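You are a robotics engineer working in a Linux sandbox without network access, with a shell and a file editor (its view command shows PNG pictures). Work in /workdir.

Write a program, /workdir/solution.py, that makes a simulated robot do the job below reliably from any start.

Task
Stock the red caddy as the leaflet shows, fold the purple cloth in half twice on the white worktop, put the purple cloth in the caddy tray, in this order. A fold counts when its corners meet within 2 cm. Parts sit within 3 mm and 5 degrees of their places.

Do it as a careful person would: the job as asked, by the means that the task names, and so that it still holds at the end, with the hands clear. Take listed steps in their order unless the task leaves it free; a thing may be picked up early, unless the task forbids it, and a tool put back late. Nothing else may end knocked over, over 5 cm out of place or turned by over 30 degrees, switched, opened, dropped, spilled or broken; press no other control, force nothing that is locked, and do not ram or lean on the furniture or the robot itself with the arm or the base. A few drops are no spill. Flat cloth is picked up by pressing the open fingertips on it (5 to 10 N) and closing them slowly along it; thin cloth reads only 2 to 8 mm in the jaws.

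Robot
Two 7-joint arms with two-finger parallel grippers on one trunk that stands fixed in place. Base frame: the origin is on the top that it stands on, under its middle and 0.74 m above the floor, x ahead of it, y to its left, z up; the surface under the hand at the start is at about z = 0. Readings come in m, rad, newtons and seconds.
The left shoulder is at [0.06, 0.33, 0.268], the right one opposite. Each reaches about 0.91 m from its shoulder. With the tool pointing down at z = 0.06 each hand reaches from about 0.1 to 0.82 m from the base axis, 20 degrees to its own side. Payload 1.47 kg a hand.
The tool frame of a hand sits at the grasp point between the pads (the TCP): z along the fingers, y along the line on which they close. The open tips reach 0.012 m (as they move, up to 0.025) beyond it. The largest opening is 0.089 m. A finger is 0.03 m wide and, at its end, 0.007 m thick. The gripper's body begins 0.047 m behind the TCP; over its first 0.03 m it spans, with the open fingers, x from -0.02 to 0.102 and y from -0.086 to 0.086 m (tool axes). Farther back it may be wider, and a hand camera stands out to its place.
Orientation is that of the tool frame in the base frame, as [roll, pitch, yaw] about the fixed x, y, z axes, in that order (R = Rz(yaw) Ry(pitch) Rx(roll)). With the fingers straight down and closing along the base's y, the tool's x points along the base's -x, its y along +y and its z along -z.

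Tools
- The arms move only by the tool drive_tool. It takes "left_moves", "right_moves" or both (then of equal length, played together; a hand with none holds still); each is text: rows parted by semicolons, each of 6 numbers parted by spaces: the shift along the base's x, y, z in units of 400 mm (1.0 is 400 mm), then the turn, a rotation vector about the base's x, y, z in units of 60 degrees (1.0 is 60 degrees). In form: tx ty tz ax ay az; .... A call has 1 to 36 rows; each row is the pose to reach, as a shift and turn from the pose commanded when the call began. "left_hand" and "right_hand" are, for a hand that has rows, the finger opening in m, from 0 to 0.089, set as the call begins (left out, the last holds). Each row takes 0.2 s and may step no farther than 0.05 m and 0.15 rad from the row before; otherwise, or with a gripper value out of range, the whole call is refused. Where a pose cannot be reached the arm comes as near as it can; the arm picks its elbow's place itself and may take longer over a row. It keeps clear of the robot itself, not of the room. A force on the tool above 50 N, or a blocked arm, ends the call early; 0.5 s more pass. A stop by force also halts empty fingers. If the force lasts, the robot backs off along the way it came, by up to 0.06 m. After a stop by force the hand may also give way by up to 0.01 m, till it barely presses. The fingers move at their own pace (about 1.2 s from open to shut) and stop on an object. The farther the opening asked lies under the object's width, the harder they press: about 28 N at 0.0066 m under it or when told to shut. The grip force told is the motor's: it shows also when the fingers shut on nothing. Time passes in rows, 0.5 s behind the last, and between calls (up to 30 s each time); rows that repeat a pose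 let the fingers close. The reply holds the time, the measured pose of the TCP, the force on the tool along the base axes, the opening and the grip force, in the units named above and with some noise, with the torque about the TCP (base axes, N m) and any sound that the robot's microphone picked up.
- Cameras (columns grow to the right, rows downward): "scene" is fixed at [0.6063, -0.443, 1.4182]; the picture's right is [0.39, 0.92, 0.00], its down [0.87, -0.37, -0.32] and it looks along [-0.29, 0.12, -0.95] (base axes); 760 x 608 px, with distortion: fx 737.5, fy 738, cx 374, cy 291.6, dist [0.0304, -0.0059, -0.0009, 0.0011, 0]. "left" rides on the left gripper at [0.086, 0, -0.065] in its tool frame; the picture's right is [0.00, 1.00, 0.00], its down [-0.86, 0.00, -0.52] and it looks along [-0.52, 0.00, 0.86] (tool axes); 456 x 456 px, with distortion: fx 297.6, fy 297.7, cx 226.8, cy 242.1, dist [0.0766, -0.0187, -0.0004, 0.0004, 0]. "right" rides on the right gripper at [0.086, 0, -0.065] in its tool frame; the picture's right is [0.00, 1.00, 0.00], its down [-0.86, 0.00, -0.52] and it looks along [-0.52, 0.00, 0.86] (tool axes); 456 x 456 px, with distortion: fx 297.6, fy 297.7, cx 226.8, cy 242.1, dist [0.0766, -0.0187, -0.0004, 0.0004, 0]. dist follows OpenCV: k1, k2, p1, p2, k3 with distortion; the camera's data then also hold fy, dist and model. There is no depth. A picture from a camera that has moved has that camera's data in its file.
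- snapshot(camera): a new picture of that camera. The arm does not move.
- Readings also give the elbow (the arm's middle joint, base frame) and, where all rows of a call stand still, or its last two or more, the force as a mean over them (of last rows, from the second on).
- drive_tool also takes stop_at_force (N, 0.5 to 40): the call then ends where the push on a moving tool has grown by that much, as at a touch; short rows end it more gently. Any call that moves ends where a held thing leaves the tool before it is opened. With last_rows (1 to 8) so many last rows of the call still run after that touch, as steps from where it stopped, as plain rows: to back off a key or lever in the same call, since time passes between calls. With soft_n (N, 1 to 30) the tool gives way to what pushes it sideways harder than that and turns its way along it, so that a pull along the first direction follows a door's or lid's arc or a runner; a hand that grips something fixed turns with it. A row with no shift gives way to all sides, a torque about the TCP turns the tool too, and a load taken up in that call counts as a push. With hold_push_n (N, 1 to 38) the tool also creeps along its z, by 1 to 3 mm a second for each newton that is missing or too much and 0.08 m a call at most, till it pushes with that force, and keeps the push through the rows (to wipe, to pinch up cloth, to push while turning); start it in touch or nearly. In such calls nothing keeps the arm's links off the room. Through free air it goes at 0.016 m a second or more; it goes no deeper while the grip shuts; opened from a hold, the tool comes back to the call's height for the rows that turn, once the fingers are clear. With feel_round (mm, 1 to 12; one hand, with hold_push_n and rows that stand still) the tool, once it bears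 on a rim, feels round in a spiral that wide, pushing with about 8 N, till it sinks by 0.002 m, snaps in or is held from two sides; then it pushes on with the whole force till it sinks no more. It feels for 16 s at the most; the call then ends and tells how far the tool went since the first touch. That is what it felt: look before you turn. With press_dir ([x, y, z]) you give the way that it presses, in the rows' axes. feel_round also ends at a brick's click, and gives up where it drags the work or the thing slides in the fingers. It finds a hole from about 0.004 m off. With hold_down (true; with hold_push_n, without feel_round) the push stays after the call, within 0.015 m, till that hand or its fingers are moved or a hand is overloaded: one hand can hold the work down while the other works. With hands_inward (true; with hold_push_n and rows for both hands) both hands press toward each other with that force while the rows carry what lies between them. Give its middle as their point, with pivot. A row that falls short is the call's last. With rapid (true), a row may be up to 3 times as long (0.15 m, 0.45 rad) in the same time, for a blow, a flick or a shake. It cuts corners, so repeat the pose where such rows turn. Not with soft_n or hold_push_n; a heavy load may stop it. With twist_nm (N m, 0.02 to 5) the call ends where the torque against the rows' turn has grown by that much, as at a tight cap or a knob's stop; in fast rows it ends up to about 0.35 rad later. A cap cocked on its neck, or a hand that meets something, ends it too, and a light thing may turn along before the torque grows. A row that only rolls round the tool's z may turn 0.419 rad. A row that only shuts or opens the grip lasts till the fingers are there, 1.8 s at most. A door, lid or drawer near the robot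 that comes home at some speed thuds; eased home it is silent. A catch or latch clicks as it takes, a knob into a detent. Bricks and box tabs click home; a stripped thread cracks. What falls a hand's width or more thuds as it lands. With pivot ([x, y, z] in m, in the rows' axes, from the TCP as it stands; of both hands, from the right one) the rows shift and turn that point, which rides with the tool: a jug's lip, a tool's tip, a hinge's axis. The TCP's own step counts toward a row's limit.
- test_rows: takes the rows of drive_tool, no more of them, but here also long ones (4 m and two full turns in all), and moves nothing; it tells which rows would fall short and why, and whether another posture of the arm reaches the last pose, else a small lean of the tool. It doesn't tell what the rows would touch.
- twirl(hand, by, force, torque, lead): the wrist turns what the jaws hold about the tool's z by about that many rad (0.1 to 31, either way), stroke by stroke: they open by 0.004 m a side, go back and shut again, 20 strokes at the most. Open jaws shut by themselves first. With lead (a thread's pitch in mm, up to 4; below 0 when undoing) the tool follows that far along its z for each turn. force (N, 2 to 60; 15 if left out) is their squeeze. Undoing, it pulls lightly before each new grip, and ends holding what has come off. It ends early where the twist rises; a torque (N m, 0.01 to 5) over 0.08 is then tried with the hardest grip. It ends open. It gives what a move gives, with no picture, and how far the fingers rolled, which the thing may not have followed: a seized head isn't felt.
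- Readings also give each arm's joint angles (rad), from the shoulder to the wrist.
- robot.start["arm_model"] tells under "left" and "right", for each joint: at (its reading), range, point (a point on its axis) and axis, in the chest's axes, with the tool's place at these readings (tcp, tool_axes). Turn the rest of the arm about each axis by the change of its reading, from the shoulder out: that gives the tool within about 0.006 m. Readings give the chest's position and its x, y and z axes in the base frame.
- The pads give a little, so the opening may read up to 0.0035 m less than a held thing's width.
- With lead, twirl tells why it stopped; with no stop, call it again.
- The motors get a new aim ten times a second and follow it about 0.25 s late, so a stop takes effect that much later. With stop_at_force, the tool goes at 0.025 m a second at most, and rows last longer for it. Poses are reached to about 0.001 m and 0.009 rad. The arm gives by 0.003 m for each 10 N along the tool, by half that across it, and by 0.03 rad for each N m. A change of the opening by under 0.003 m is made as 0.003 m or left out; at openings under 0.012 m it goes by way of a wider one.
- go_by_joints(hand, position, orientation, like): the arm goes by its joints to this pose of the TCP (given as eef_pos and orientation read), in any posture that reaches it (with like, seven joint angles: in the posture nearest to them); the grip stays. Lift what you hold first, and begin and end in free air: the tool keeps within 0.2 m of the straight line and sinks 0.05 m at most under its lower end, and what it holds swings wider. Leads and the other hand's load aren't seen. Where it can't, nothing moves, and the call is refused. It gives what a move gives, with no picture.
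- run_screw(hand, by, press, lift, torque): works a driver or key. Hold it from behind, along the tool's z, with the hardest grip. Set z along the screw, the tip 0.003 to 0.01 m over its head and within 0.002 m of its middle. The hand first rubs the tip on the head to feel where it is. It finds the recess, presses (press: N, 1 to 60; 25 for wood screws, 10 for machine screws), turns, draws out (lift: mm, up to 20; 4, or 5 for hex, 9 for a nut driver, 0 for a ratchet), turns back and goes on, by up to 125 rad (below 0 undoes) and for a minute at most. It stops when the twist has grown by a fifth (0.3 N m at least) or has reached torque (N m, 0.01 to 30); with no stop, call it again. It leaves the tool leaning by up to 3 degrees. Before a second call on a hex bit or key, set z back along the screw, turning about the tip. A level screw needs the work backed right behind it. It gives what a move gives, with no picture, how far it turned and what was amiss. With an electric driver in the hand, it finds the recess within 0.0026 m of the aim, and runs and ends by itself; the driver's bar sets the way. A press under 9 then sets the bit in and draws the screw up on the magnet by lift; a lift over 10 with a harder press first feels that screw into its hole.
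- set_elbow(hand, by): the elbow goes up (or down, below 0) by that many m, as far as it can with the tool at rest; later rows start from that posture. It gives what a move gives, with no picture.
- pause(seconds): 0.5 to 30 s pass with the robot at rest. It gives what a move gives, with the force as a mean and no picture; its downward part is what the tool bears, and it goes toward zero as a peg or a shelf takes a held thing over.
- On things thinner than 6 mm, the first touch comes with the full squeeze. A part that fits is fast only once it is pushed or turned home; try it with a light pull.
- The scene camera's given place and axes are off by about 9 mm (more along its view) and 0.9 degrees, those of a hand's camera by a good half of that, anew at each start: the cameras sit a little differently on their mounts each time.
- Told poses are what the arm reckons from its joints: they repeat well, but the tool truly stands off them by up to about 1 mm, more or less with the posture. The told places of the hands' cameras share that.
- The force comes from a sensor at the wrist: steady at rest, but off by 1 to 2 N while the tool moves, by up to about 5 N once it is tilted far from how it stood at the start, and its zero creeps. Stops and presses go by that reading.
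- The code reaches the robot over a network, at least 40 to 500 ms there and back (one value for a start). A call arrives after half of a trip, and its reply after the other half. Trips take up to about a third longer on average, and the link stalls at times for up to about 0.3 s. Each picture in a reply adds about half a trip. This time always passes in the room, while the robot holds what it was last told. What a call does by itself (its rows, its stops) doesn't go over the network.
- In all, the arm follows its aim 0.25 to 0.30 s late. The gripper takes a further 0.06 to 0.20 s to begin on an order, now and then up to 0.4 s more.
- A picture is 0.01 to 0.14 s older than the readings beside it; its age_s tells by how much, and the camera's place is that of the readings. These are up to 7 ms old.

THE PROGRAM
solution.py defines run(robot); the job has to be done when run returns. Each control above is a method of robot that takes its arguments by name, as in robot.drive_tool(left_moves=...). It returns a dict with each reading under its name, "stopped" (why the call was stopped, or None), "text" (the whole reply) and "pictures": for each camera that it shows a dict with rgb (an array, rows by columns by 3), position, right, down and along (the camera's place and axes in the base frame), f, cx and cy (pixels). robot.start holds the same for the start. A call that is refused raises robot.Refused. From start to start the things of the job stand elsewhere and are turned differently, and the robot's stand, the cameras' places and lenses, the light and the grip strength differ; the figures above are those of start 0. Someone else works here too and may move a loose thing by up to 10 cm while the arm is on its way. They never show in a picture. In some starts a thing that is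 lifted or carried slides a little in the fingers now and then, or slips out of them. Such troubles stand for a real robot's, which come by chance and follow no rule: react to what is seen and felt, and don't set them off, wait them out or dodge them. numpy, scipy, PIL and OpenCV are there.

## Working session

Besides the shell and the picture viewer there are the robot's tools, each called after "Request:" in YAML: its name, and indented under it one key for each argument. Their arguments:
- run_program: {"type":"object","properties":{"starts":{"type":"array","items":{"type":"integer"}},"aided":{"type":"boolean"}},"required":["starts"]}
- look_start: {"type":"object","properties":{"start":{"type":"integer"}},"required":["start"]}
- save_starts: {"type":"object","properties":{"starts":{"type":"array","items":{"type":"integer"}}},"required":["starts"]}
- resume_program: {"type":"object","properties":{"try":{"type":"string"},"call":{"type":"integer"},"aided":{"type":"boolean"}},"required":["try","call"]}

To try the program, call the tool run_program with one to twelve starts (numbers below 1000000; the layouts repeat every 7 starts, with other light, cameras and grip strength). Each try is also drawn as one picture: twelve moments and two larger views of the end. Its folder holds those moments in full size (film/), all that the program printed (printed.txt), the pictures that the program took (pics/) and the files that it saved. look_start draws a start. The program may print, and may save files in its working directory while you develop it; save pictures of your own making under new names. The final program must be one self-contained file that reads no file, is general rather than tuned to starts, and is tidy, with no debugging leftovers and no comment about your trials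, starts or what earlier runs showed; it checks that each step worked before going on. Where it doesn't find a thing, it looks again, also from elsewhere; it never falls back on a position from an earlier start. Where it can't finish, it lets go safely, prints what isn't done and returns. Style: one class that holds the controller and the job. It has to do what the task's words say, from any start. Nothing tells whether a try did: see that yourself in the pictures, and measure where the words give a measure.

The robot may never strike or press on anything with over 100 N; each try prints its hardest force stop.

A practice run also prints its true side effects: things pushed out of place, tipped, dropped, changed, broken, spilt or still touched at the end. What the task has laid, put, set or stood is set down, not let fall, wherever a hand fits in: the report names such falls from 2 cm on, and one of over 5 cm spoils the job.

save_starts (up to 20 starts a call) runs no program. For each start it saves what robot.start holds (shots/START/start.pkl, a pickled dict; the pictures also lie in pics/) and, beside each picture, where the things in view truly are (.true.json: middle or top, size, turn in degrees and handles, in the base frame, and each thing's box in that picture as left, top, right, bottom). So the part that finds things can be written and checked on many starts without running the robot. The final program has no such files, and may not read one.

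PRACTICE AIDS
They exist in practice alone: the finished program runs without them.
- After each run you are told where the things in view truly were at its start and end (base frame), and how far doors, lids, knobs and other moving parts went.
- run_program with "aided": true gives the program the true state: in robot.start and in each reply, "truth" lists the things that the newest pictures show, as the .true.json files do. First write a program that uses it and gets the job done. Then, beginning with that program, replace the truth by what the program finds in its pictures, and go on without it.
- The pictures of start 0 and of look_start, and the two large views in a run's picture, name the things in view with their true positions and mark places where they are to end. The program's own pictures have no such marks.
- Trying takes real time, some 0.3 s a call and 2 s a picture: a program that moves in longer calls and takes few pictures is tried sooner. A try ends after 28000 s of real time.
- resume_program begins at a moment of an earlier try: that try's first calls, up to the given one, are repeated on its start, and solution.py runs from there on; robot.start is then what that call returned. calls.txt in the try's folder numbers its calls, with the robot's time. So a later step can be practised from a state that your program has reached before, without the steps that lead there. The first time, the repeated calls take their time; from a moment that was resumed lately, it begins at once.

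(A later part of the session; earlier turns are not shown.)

View /workdir/v/a.png

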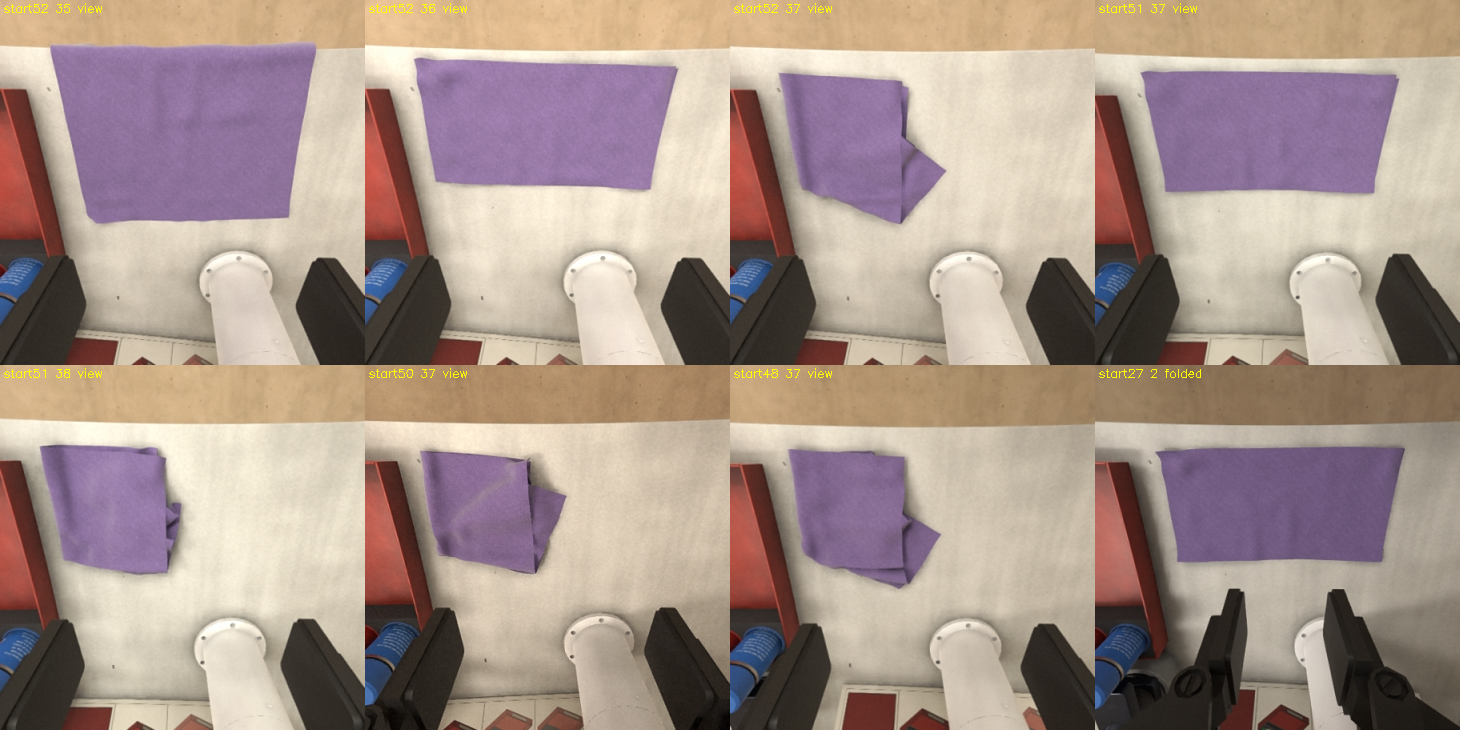

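```bash
cd /workdir; ls; wc -l src/*.py; cat src/00_head.py src/15_cloth_vision.py
```

```text
dev
mk.sh
mkc.sh
mkf.sh
pics
runs
shots
show.sh
solution.py
src
start0
v
  205 src/00_head.py
  375 src/10_vision.py
   92 src/15_cloth_vision.py
  156 src/20_motion.py
  452 src/30_stock.py
  274 src/40_cloth.py
   22 src/90_run.py
 1576 total
"""Stocks the caddy, folds the cloth in half twice and lays it in the caddy's tray."""
from itertools import product
from types import SimpleNamespace

import cv2
import numpy as np
from scipy import ndimage
from scipy.optimize import least_squares
from scipy.sparse import coo_matrix, csgraph
from scipy.spatial.distance import cdist
from scipy.spatial.transform import Rotation

HANDS = ("left", "right")
UP = np.array([0.0, 0.0, 1.0])

# The kit in the leaflet's order. `profile` is a part's outline as (radius, height) from foot to top, `lines`
# the circles that show on it, `paint` its colours as (colour, from, to), `grip` its width in the jaws, `depth`
# how far under its top it is taken, `seat` its socket's place along the caddy's row, `ring` that socket's rim.
CAN = dict(profile=[(0.024, 0.0), (0.026, 0.0018), (0.026, 0.098), (0.025, 0.102), (0.025, 0.130), (0.021, 0.134)],
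           lines=[(0.026, 0.0958), (0.026, 0.0995), (0.025, 0.102)], grip=0.052, depth=0.024, ring=0.029)
PARTS = [
    SimpleNamespace(name="cleaner can", paint=[("blue", 0.0, 0.094), ("blue", 0.1, 0.13)], seat=-0.0985, **CAN),
    SimpleNamespace(name="dye can", paint=[("red", 0.0, 0.094), ("red", 0.1, 0.13)], seat=-0.0375, **CAN),
    SimpleNamespace(name="developer can", paint=[("white", 0.0, 0.094), ("white", 0.1, 0.13)], seat=0.0615, **CAN),
    SimpleNamespace(name="lamp", paint=[("yellow", 0.0, 0.068), ("black", 0.076, 0.104)], seat=0.012,
                    profile=[(0.0138, 0.0), (0.0138, 0.077), (0.017, 0.077), (0.017, 0.101), (0.014, 0.104)],
                    lines=[(0.017, 0.077)], grip=0.034, depth=0.009, ring=0.017),
    SimpleNamespace(name="crayon", paint=[("green", 0.0, 0.068), ("white", 0.072, 0.086)], seat=0.1095,
                    profile=[(0.012, 0.0), (0.012, 0.0675), (0.009, 0.071), (0.008, 0.071), (0.008, 0.082), (0.004, 0.086)],
                    lines=[(0.008, 0.071)], grip=0.024, depth=0.005, ring=0.015),
]
HUES = {"red": (-22, 16, 0.35), "yellow": (28, 64, 0.45), "green": (85, 170, 0.25),
        "blue": (190, 236, 0.3), "purple": (243, 305, 0.16)}    # from hue, to hue, least saturation
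RIM_Z = 0.0415          # the sockets' rims, above the worktop
FLOOR_Z = 0.004         # the floor of the sockets and of the tray
CLOTH = 0.31            # the cloth's side
CORNER_SHARES = np.array([0.33, 0.27, 0.26])    # how much of small discs round a flat corner is cloth
HEAP_Z = 0.062          # the crumpled cloth is no higher than this
TRAY = (0.039, 0.257, -0.130, 0.130)    # the tray in the caddy's own axes, from the middle of the row
# Upright posts (x, y, radius, top) that the hand keeps off: the mast's bracket, and what stands taller.
BRACKET = (0.045, 0.0, 0.03, 0.104)
TALL = [(-0.005, 0.0, 0.03, 1.0), (0.06, 0.33, 0.055, 1.0), (0.06, -0.33, 0.055, 1.0)] + [
    (-0.14, y, 0.06, 0.3) for y in np.arange(-0.45, 0.0, 0.05)]
WORKTOP = ((-0.15, -0.885), (0.407, 0.405))     # the part of the robot's worktop that the hands get at
JAWS_OPEN = 0.089
CAMERA_AT = np.array([0.086, 0.0, -0.065])                                       # in the tool frame
CAMERA_AXES = np.array([[0, 1, 0], [-0.8556, 0, -0.5177], [-0.5177, 0, 0.8556]])  # right, down, along


class Trouble(Exception):
    """A step did not work out."""


# ---------------------------------------------------------------- geometry

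def unit(v):
    v = np.asarray(v, float)
    return v / np.maximum(np.linalg.norm(v, axis=-1, keepdims=True), 1e-12)


def heading(degrees):
    return np.array([np.cos(np.radians(degrees)), np.sin(np.radians(degrees)), 0.0])


def bearing(v):
    return float(np.degrees(np.arctan2(v[1], v[0])))


def wrap(degrees):
    return (degrees + 180.0) % 360.0 - 180.0


def yaw_of(axes):
    """The way that the tool's camera side faces, whatever its lean."""
    return bearing(np.cross(axes[:, 1], -UP))


def at_height(p, z):
    return np.array([p[0], p[1], z], float)


def turn(vector):
    return Rotation.from_rotvec(vector).as_matrix()


def turn_between(axes, target):
    return Rotation.from_matrix(target @ axes.T).as_rotvec()


def tool(yaw, lean=0.0, toward=None):
    """Fingers down with the camera's side toward `yaw`, the wrist leaning toward `toward` (degrees)."""
    upright = np.column_stack([heading(yaw), heading(yaw - 90.0), -UP])
    return turn(np.radians(lean) * heading((yaw if toward is None else toward) + 90.0)) @ upright


def aimed(eye, target, side):
    """The tool pose that has its camera at `eye`, looking at `target`, the picture's top toward `side`."""
    along = unit(np.asarray(target, float) - eye)
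    right = unit(np.cross(along, heading(side)))
    axes = Rotation.from_matrix(np.column_stack([right, np.cross(along, right), along]) @ CAMERA_AXES).as_matrix()
    return eye - axes @ CAMERA_AT, axes


def tip_reach(opening):
    """How far the fingertips stand beyond the grasp point."""
    return 0.025 - 0.013 * (opening / JAWS_OPEN) ** 2.3


def tipped(point, axes, opening=0.0):
    """The tool pose that has the fingertips' lowest edge at a point."""
    return point - axes @ (0.015 * np.clip(-axes[2, 0] / 0.1, -1, 1), 0.0, tip_reach(opening)), axes


def hand_boxes(opening):
    """The hand as boxes (low corner, high corner) in the tool frame; the first six are the fingers."""
    half, tip = opening / 2, tip_reach(opening)
    finger = [((-0.016, half, tip - 0.02), (0.016, half + 0.009, tip)),
              ((-0.016, half, tip - 0.044), (0.016, half + 0.014, tip - 0.02)),
              ((-0.018, half, -0.06), (0.018, half + 0.04, tip - 0.044))]
    other = [((a[0], -b[1], a[2]), (b[0], -a[1], b[2])) for a, b in finger]
    body = [((-0.025, -0.052, -0.17), (0.036, 0.052, -0.047)),
            ((-0.06, -0.03, -0.12), (-0.025, 0.03, -0.085)),
            ((0.036, -0.02, -0.12), (0.112, 0.02, -0.062))]
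    return np.array(finger + other + body)


def hand_points(opening):
    """Points spread through the hand, in the tool frame."""
    points = []
    for low, high in hand_boxes(opening):
        ticks = [np.linspace(a, b, int((b - a) / step) + 2) for a, b, step in zip(low, high, (0.006, 0.006, 0.015))]
        points.append(np.stack(np.meshgrid(*ticks), -1).reshape(-1, 3))
    return np.vstack(points)


def clearance(points, posts):
    """The least distance, up to 2 cm, from the points to upright posts (x, y, radius, top)."""
    posts = np.reshape(posts, (-1, 4))
    gaps = [0.02]
    for top in np.unique(posts[:, 3]):
        low, some = points[points[:, 2] < top + 0.02], posts[posts[:, 3] == top]
        gaps.append(np.maximum(cdist(low[:, :2], some[:, :2]) - some[:, 2], low[:, 2:] - top).min(initial=0.02))
    return min(gaps)


def nearness(distance, within):
    """1 at no distance, falling smoothly to 0 at `within`."""
    return np.clip(1 - distance / within, 0.0, None) ** 2


def cheapest_way(grid, cost, start, goal):
    """A smooth line over a grid of places, from start to goal, along which the cost sums up least."""
    places, index = grid.reshape(-1, 3), np.arange(cost.size).reshape(cost.shape)
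    pairs = [(index[1:], index[:-1]), (index[:, 1:], index[:, :-1]),
             (index[1:, 1:], index[:-1, :-1]), (index[1:, :-1], index[:-1, 1:])]
    one, other = (np.concatenate([pair[k].ravel() for pair in pairs]) for k in (0, 1))
    weights = np.linalg.norm(places[one] - places[other], axis=1) * (cost.flat[one] + cost.flat[other])
    first, last = (np.linalg.norm((places - end)[:, :2], axis=1).argmin() for end in (start, goal))
    toward = csgraph.dijkstra(coo_matrix((weights, (one, other)), (cost.size, cost.size)), False, last, True)[1]
    cells = [first]
    while cells[-1] != last:
        cells.append(toward[cells[-1]])
    return np.vstack([start, ndimage.gaussian_filter1d(places[cells], 2, axis=0, mode="nearest")[2:-2], goal])


def height_of(part):
    return part.profile[-1][1]


def radius_at(part, height):
    radii, heights = np.transpose(part.profile)
    return np.interp(height, heights, radii, left=0.0, right=0.0)


def above_rim(part):
    """What shows of a seated part, as a part of its own that stands on the rim."""
    cut = RIM_Z - FLOOR_Z
    return SimpleNamespace(
        profile=[(radius_at(part, cut), 0.0)] + [(radius, z - cut) for radius, z in part.profile if z > cut],
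        lines=[(radius, z - cut) for radius, z in part.lines],
        paint=[(colour, max(low - cut, 0.0), high - cut) for colour, low, high in part.paint])


def posts_of(part, foot, axis=UP):
    """Upright posts that together cover a part."""
    if axis[2] > 0.98:
        return [(foot[0], foot[1], radius, foot[2] + top) for radius, top in part.profile[1:]]
    middles = foot + np.outer(np.linspace(0.1, 0.9, 6) * height_of(part), axis)
    return [(x, y, part.grip * 0.6, z + part.grip / 2) for x, y, z in middles]


def part_points(part, foot, axis):
    """Points round a part's foot and top."""
    first = unit(np.cross(axis, UP if abs(axis[2]) < 0.7 else heading(0)))
    angles = np.radians(np.arange(0, 360, 30))[:, None]
    circle = part.grip / 2 * (np.cos(angles) * first + np.sin(angles) * np.cross(axis, first))
    return np.vstack([foot + share * height_of(part) * axis + circle for share in (0.0, 0.5, 1.0)])


def on_caddy(caddy, across, along, z):
    """A point given in the caddy's own axes; `caddy` is (x, y, yaw) of the middle of its row."""
    return at_height(caddy, z) + np.multiply.outer(across, heading(caddy[2])) \
        + np.multiply.outer(along, heading(caddy[2] + 90.0))


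# ---------------------------------------------------------------- the cloth

def cloth_plan(views, z=0.002):
    """The cloth from above, a millimetre to the cell: the places that are purple in every view that shows them."""
    def judged(grid):
        pixels = [project(view, grid) for view in views]
        shown = [pick(view.free, at) for view, at in zip(views, pixels)]
        bare = [seen & (sample(view.masks["purple"], at) < 0.5) for view, at, seen in zip(views, pixels, shown)]
        return np.any(shown, axis=0) & ~np.any(bare, axis=0), np.any(shown, axis=0)

    coarse = plan_grid(WORKTOP[0], np.add(WORKTOP[1], 0.06), 0.006, z)
    labels, count = ndimage.label(ndimage.binary_opening(judged(coarse)[0]))
    if not count:
        return None
    spots = coarse[labels == np.bincount(labels[labels > 0]).argmax()]
    grid = plan_grid(spots.min(0) - 0.07, spots.max(0) + 0.07, 0.001, z)
    cloth, shown = judged(grid)
    labels = ndimage.label(ndimage.binary_closing(cloth, iterations=1))[0]
    cloth = ndimage.binary_fill_holes(labels == np.bincount(labels[labels > 0]).argmax())
    outline = max(cv2.findContours(np.uint8(cloth), cv2.RETR_EXTERNAL, cv2.CHAIN_APPROX_NONE)[0], key=len)[:, 0]
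    cells = outline[:, 1], outline[:, 0]
    return SimpleNamespace(grid=grid, cloth=cloth, outline=grid[cells], hidden=disc_mean(~shown, 10)[cells] > 0.01)


def on_plan(plan, layer, points):
    return pick(layer, (points - plan.grid[0, 0])[..., 1::-1] / 0.001)


def disc_mean(layer, radius):
    disc = np.float32(np.hypot(*np.ogrid[-radius:radius + 1, -radius:radius + 1]) <= radius)
    return cv2.filter2D(np.float32(layer), -1, disc / disc.sum(), borderType=cv2.BORDER_CONSTANT)


def tips_of(plan):
    """The outline's pointed places, each with the way that it points and the cloth's share of discs round it."""
    shares = np.column_stack([on_plan(plan, disc_mean(plan.cloth, radius), plan.outline) for radius in (7, 16, 32)])
    blunt = shares[:, :2].mean(1)
    tips = []
    for k in np.flatnonzero((blunt == ndimage.minimum_filter1d(blunt, 41, mode="wrap")) & ~plan.hidden):
        at = plan.outline[k]
        near = plan.grid[plan.cloth & (np.linalg.norm(plan.grid - at, axis=2) < 0.02)]
        if all(np.linalg.norm(at - tip.at) > 0.01 for tip in tips):
            tips.append(SimpleNamespace(at=at, out=unit(at - near.mean(0)), shares=shares[k]))
    return tips


def quadrangle(plan):
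    """The corners of the four straight sides that fit the cloth's outline, and how far the outline strays from them."""
    outline = plan.outline[:, :2]
    corners = cv2.boxPoints(cv2.minAreaRect(np.float32(outline * 1000))) / 1000.0
    for _ in range(3):
        ways = unit(np.roll(corners, -1, 0) - corners)
        normals = ways[:, ::-1] * (1, -1)
        off = np.abs(outline @ normals.T - (corners * normals).sum(1))
        lines = [cv2.fitLine(np.float32(outline[off.argmin(1) == k] * 1000), cv2.DIST_L1, 0, 0.01, 0.01).ravel()
                 for k in range(4)]
        rows = np.array([(way_y, -way_x, (way_y * x - way_x * y) / 1000) for way_x, way_y, x, y in lines])
        corners = np.array([np.linalg.lstsq(rows[[k - 1, k], :2], rows[[k - 1, k], 2], rcond=None)[0] for k in range(4)])
    return np.column_stack([corners, np.zeros(4)]), float(off.min(1).max())


def oblong(plan, across_x, along_y):
    """The corners (near right, near left, far left, far right) if the cloth lies as a neat oblong of this size."""
    corners, stray = quadrangle(plan)
    corners = corners[np.argsort([(-90.0 - bearing(corner - corners.mean(0))) % 360 for corner in corners])]
    sides = np.linalg.norm(corners - np.roll(corners, -1, 0), axis=1)
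    fits = all(low < side < high for side, (low, high) in zip(sides, (along_y, across_x) * 2))
    return corners if fits and stray < 0.009 else None


def bite_of(plan, tip, depth):
    """Where, which way and how wide the open fingers go down to take in a tip: a narrow one by its last `depth`."""
    if tip.shares[1] > 0.24:
        return tip.at - (depth + 0.011) * tip.out, bearing(tip.out), 0.04
    near = plan.grid[plan.cloth & (np.linalg.norm(plan.grid - tip.at, axis=2) < 0.06)]
    off = np.linalg.norm(near - tip.at, axis=1)
    end, rest = near[off < 0.012], near[off > 0.018]
    options = []
    for yaw in bearing(tip.out) + np.arange(-90, 91, 5):
        out, side = heading(yaw), heading(yaw + 90)
        middle = out * ((end @ out).max() - depth + 0.015) + side * (end @ side).mean()
        beyond = np.maximum(np.abs((rest - middle) @ np.column_stack([out, side])) - (0.015, 0.022), 0.0)
        options.append((nearness(np.linalg.norm(beyond, axis=1), 0.016).sum() + abs(yaw - bearing(tip.out)) / 5, yaw, middle))
    _, yaw, middle = min(options, key=lambda option: option[0])
    return middle, yaw, 0.03


def purple_share(views, points):
    """How many of the points that the views show are cloth in them."""
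    pixels = [project(view, points) for view in views]
    shown = sum(pick(view.free, at).sum() for view, at in zip(views, pixels))
    return sum(pick(view.free & view.masks["purple"], at).sum() for view, at in zip(views, pixels)) / max(shown, 1)
```

```bash
cd /workdir; cat src/40_cloth.py src/90_run.py
```

```text
    # ------------------------------------------------------------ holding the cloth

    def fingers_at(self, hand, point, yaw, opening=0.0):
        """The pose with the fingertips at a point: upright, but leaning out where the arm's own column is near."""
        out = at_height(point, 0.0) - self.base(hand)
        lean = np.interp(np.linalg.norm(out) + 0.2 * point[2], (0.12, 0.2, 0.204), (23, 7, 0))
        return tipped(np.array(point, float), tool(yaw, lean, bearing(out)), opening)

    def fingertips(self, hand):
        position, axes = self.pose(hand)
        return position + axes[:, 2] * tip_reach(self.opening(hand))

    def holds(self, hand):
        return 0.0007 < self.opening(hand) < 0.02

    def wait_aside(self, hand):
        """Takes an empty hand up and out of the other's way."""
        self.shift(hand, UP * max(0.16 - self.aim[hand][0][2], 0.0))
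        way = 10.0 if hand == "left" else -55.0
        self.swing(hand, self.around(hand, way, 0.42, 0.3), tool(way))

    def fits(self, hand, position, axes):
        """Whether the arm reaches a pose, with room for the hand and with the wrist free to turn outward."""
        roll = wrap(yaw_of(axes) - bearing(position - self.base(hand))) * (1 if hand == "left" else -1)
        return (-85 < roll < 165 and self.posture(hand, position, axes)[1] < 0.015
                and (hand == "right" or np.linalg.norm((position - self.base("right"))[:2]) > 0.19)
                and clearance(hand_points(0.04) @ axes.T + position, self.obstacles() + TALL) > 0.003)

    def hover(self, hand, position, axes, jaws):
        """Brings an empty hand to a pose, from above."""
        start, start_axes = self.aim[hand]
        if np.linalg.norm(position - start) > 0.12 or np.linalg.norm(turn_between(start_axes, axes)) > 0.8:
            self.shift(hand, UP * max(0.13 - start[2], 0.0))
            if not self.swing(hand, at_height(position, max(position[2], 0.13)), axes):
                raise Trouble(f"the {hand} hand can't get over the cloth")
        above = at_height(position, max(position[2], self.aim[hand][0][2])), axes
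        if self.move(hand, above, above, (position, axes), jaws=jaws, step=0.035, rest=1) \
                or not self.arrived(hand, position):
            raise Trouble(f"the {hand} hand can't get down to the cloth")

    def press(self, hand, point, yaw, opening, push, rows):
        """Presses the fingertips on the cloth."""
        self.hover(hand, *self.fingers_at(hand, at_height(point, point[2] + 0.014), yaw, opening), opening)
        self.shift(hand, -UP * 0.026, step=0.005, stop_at_force=4)
        self.shift(hand, np.zeros(3), rest=rows, hold_push_n=push)

    def pinch(self, hand, point, yaw, opening=0.04):
        """Presses the open fingertips on the cloth and closes them along it; returns whether they caught it."""
        self.press(hand, point, yaw, opening, 7, 2)
        self.shift(hand, np.zeros(3), jaws=0.0, rest=5, hold_push_n=7)
        return self.holds(hand)

    def carry(self, ways, step=0.02, rest=1):
        """Takes the fingertips that hold the cloth through places (point, yaw), the hands together."""
        poses = {hand: [self.fingers_at(hand, *place) for place in way] for hand, way in ways.items()}
        if self.drive(poses, step=step, rest=rest) or not all(self.holds(hand) for hand in ways):
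            raise Trouble("the cloth slipped out of a hand")
        if not all(self.arrived(hand, way[-1][0], 0.01) for hand, way in poses.items()):
            raise Trouble("the hands could not carry the cloth all the way")

    def carry_between(self, middles, apart, yaw, **options):
        """Carries the cloth between both hands, the left one `apart` from the right one and facing `yaw`."""
        self.carry({"left": [(middle + apart / 2, yaw) for middle in np.array(middles)],
                    "right": [(middle - apart / 2, yaw + 180) for middle in np.array(middles)]}, **options)

    def release(self, hands, opening=0.04):
        """Opens the fingers and takes them straight up."""
        self.drive({hand: [self.aim[hand]] for hand in hands}, jaws=dict.fromkeys(hands, opening))
        self.drive({hand: [(self.aim[hand][0] + UP * 0.08, self.aim[hand][1])] for hand in hands}, step=0.025)

    # ------------------------------------------------------------ spreading the cloth

    def view_cloth(self):
        """The cloth from above, through the right hand's camera, from as many places as it takes."""
        views = []
        for y in (-0.24, -0.42, -0.05, 0.15, -0.65):
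            self.shift("right", UP * max(0.13 - self.aim["right"][0][2], 0.0), jaws=JAWS_OPEN)
            if self.swing("right", np.array([0.3, y, 0.27]), tool(0, -8)):
                views.append(self.look("right"))
                plan = cloth_plan(views)
                if plan is not None and (self.holds("left") or np.mean(plan.hidden) < 0.1):
                    return plan
        if plan is None:
            raise Trouble("the cloth was not found")
        return plan

    def way_in(self, hand, point, yaw):
        """`yaw` or its opposite, whichever lets the hand pinch upright at a point; None if neither does."""
        ways = (yaw, yaw + 180) if point[0] < WORKTOP[1][0] - 0.02 else ()
        return next((way for way in ways if self.fits(hand, *tipped(point, tool(way)))), None)

    def best_tip(self, plan, hands):
        """Of the tips that these hands get at, the most like a corner next to the held one: (hand, tip)."""
        def cost(hand, tip):
            off = tip.shares - CORNER_SHARES
            total = np.maximum(off, -off / 2) @ (0.5, 1.0, 0.5) + 0.03 * (hand == "right")
            if self.holds("left"):
                apart = np.linalg.norm(tip.at - self.fingertips("left"))
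                total += np.interp(apart, (0.15, 0.16, 0.22, 0.305, 0.33), (9, 0.1, 0, 0, 0.5))
            return total + sum(0.1 * nearness(np.linalg.norm(tip.at - at), 0.02) for at in self.tried)

        for hand, tip in sorted(product(hands, tips_of(plan)), key=lambda option: cost(*option)):
            if cost(hand, tip) < 2 and self.way_in(hand, tip.at - 0.02 * tip.out, bearing(tip.out)) is not None:
                self.tried.append(tip.at)
                return hand, tip
        raise Trouble("no hand gets at the cloth's outline")

    def take_tip(self, hand, at, out):
        """Looks at a tip from straight above and pinches it; returns how far the tool is turned from the tip's way."""
        for side in bearing(out) + np.array([0, 45, -45, 90, -90, 135, -135, 180]):
            over = at_height(at + 0.015 * heading(side), 0.16) - tool(side) @ CAMERA_AT, tool(side)
            if self.fits(hand, *over):
                self.hover(hand, *over, 0.06)
                break
        plan = cloth_plan([self.look(hand)])
        tips = [tip for tip in (tips_of(plan) if plan else []) if np.linalg.norm(tip.at - at) < 0.035]
        if not tips:
            raise Trouble("the cloth is not where it was")
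        tip = min(tips, key=lambda tip: tip.shares[:2].sum() + 3 * np.linalg.norm(tip.at - at))
        for depth in (0.009, 0.014):
            point, yaw, opening = bite_of(plan, tip, depth)
            way = self.way_in(hand, point, yaw)
            if way is not None and self.pinch(hand, at_height(point, 0.0), way, opening):
                return way - yaw
            self.release([hand], opening)
        raise Trouble("the cloth could not be pinched")

    def raised(self, hand, by):
        return self.fingertips(hand) + UP * by, yaw_of(self.aim[hand][1])

    def lay_alone(self, hand, turned=0.0):
        """Lets the cloth hang from one hand and lays it along the worktop, the held part where the left gets at it."""
        if hand == "left":
            way = [((0.31, -0.14, 0.42), 10), ((0.29, -0.12, 0.42), 10), ((0.3, -0.3, 0.12), 10), ((0.3, -0.33, 0.01), 10)]
        else:
            way = [((0.31, -0.3, 0.46), -20), ((0.31, -0.6, 0.46), -turned / 4)] + [
                ((0.32, y, z), 90 - turned) for y, z in ((-0.55, 0.4), (-0.42, 0.26), (-0.26, 0.1), (-0.12, 0.008))]
        self.carry({hand: [self.raised(hand, max(0.2 - self.fingertips(hand)[2], 0.0))] + way[:2]}, 0.03, rest=4)
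        self.carry({hand: way[2:]}, 0.02)
        self.release([hand])

    def stretch(self):
        """Lifts the cloth in both hands and draws them apart till it is taut; returns their distance."""
        apart = min(np.linalg.norm(self.fingertips("left") - self.fingertips("right")), 0.24)
        self.carry({hand: [self.raised(hand, 0.05)] for hand in HANDS}, rest=0)
        self.carry_between([(0.3, -0.1 - apart / 2, 0.34)], apart * heading(90), 90, step=0.025, rest=3)
        self.shift("right", -heading(90) * (0.43 - apart), step=0.005, stop_at_force=2.5)
        return np.linalg.norm(self.fingertips("left") - self.fingertips("right"))

    def lay_out(self, span):
        """Lays the hanging cloth down toward the worktop's edge; if it hangs by one side, on over the edge."""
        apart = heading(90) * (span - 0.008)
        y = -0.083 - apart[1] / 2
        self.carry_between([(0.3, y, 0.33), (0.18, y, 0.33)], apart, 90, step=0.03, rest=6)
        self.carry_between([(0.185, y, 0.28), (0.25, y, 0.21), (0.33, y, 0.12)], apart, 90, step=0.018)
        far_end = plan_grid((0.215, y - 0.11), (0.23, y + 0.11), 0.005, 0.002)
        whole = abs(span - (CLOTH - 0.022)) < 0.02 and purple_share([self.look(hand) for hand in HANDS], far_end) > 0.9
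        self.carry_between([(0.41, y, 0.045), (0.475, y, 0.01)] if whole else [(0.385, y, 0.03)], apart, 90, rest=2)
        return whole

    def spread(self, plan):
        """Gets two neighbouring corners into the hands and lays the cloth out flat by them."""
        hand, tip = self.best_tip(plan, HANDS)
        at, out = tip.at, tip.out
        if hand == "right":
            self.lay_alone("right", self.take_tip("right", at, out))
            at, out = at_height(self.fingertips("right") + 0.015 * heading(90), 0.0), heading(90)
        self.wait_aside("right")
        self.take_tip("left", at, out)
        self.carry({"left": [self.raised("left", 0.03), ((0.35, -0.12, 0.05), 10)]}, 0.015)
        for _ in range(2):
            tip = self.best_tip(self.view_cloth(), ["right"])[1]
            self.take_tip("right", tip.at, tip.out)
            if self.lay_out(self.stretch()) or self.opening("left") > self.opening("right") + 0.001:
                break
            self.release(["right"])
        self.release(HANDS)

    # ------------------------------------------------------------ folding the cloth

    def flatten(self, corners):
        """Presses the curl out of the spread cloth's two near corners."""
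        for hand, corner, inward in (("right", corners[0], 45), ("left", corners[1], -45)):
            self.press(hand, corner + 0.016 * heading(inward), 0 if hand == "right" else 45, 0.0, 8, 10)
            self.release([hand], 0.0)
            self.wait_aside(hand)

    def lift_by_midline(self, left, right):
        """Pinches the cloth at both ends of a line and lifts it till its halves hang side by side."""
        way = unit(left - right)
        grips = {"left": (left - 0.013 * way, bearing(way)), "right": (right + 0.013 * way, bearing(-way))}
        for hand in ("right", "left"):
            if not self.pinch(hand, *grips[hand]):
                raise Trouble("the cloth's edge could not be pinched")
        self.carry({hand: [(self.fingertips(hand) + UP * 0.17, grips[hand][1])] for hand in HANDS}, 0.018, rest=2)
        return np.linalg.norm(self.fingertips("left") - self.fingertips("right"))

    def fold_first(self, corners):
        """Lifts the spread cloth by its middle and draws it back onto the worktop over the edge."""
        half = np.linalg.norm(corners[1] - corners[0]) / 2 + 0.002
        span = self.lift_by_midline(corners[1] + half * unit(corners[2] - corners[1]),
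                                    corners[0] + half * unit(corners[3] - corners[0]))
        self.carry_between([(0.435, -0.235, 0.17), (0.435, -0.235, 0.1)], heading(90) * span, 90, rest=2)
        self.carry_between([(0.39, -0.235, 0.06), (0.33, -0.235, 0.025), (0.25, -0.235, 0.008)],
                           heading(90) * span, 90, step=0.012, rest=2)
        self.release(HANDS)

    def fold_second(self, corners):
        """Lifts the strip by its middle and lays it down with the new crease toward the caddy."""
        bias = 0.005 * unit(corners[0] - corners[1])
        span = self.lift_by_midline(corners[2:].mean(0) + bias, corners[:2].mean(0) + bias)
        self.carry_between([(0.316, -0.28, 0.165)], heading(0) * span, 0, rest=4)
        self.carry_between([(0.316, -0.245, 0.125), (0.313, -0.19, 0.075), (0.31, -0.125, 0.025), (0.308, -0.085, 0.008)],
                           heading(0) * span, 0, step=0.01, rest=2)
        self.release(HANDS, 0.03)

    def stow(self, corners):
        """Draws the folded cloth by its crease over the caddy's wall into the tray."""
        way = unit(corners[1] + corners[2] - corners[0] - corners[3])
        point = corners[1:3].mean(0) - 0.005 * way
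        if not self.pinch("right", point, bearing(way) - 90):
            raise Trouble("the folded cloth could not be pinched")
        self.carry({"right": [(on_caddy(self.caddy, *place), self.caddy[2] + yaw) for place, yaw in (
            ((0.165, -0.17, 0.09), 10), ((0.145, -0.11, 0.095), 10), ((0.145, -0.04, 0.06), 0),
            ((0.148, 0.03, 0.03), 0), ((0.148, 0.085, 0.014), 0))]}, step=0.012, rest=2)
        self.release(["right"], 0.035)

    def in_tray(self, corners):
        across_row, along_row, _ = np.transpose((corners - at_height(self.caddy, 0.0)) @ tool(self.caddy[2]))
        return np.all((across_row > TRAY[0]) & (across_row < TRAY[1]) & (np.abs(along_row) < TRAY[3]))

    def put_down(self):
        """After a mishap: lays what the hands still hold of the cloth on the worktop."""
        self.drive({hand: [self.aim[hand]] for hand in HANDS}, rest=3)
        lifting = [hand for hand in HANDS if self.holds(hand) and self.fingertips(hand)[2] > 0.02]
        for hand in HANDS:
            if hand not in lifting[-1:]:
                self.release([hand])
                self.wait_aside(hand)
        for hand in lifting[-1:]:
            try:
                self.lay_alone(hand)
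            except Trouble:
                self.release([hand])

    def fold_and_stow(self):
        """Looks at the cloth and takes the next step that its shape calls for, till it lies folded in the tray."""
        folds, self.tried = 0, []
        for _ in range(24):
            try:
                self.wait_aside("left")
                plan = self.view_cloth()
                sheet = oblong(plan, (0.19, 0.25), (0.3, 0.325))
                strip = oblong(plan, (0.148, 0.168), (0.3, 0.325)) if folds == 1 else None
                square = oblong(plan, (0.148, 0.17), (0.148, 0.172)) if folds == 2 else None
                if square is not None and self.in_tray(square):
                    return
                if square is not None:
                    self.stow(square)
                elif strip is not None:
                    self.fold_second(strip)
                    folds = 2
                elif sheet is not None:
                    self.flatten(sheet)
                    self.fold_first(sheet)
                    folds = 1
                else:
                    folds = 0
                    self.spread(plan)
            except Trouble as trouble:
                print(f"Trying again: {trouble}")
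                self.put_down()
        raise Trouble("the cloth could not be folded and laid in the tray")

    # ------------------------------------------------------------ the job

    def prepare(self):
        for hand, other in zip(HANDS, HANDS[::-1]):
            self.park(other)
            self.calibrate(hand)

    def run(self):
        steps = [(self.prepare, "find the caddy"), (self.stock, "stock the caddy"),
                 (self.fold_and_stow, "fold the cloth twice and put it in the tray")]
        for done, (step, _) in enumerate(steps):
            try:
                step()
            except (Trouble, self.robot.Refused) as trouble:
                print(f"Giving up: {trouble}. Not done: {'; '.join(words for _, words in steps[done:])}.")
                return
        print("Done: the caddy is stocked, and the folded cloth lies in its tray.")


def run(robot):
    Job(robot).run()
```

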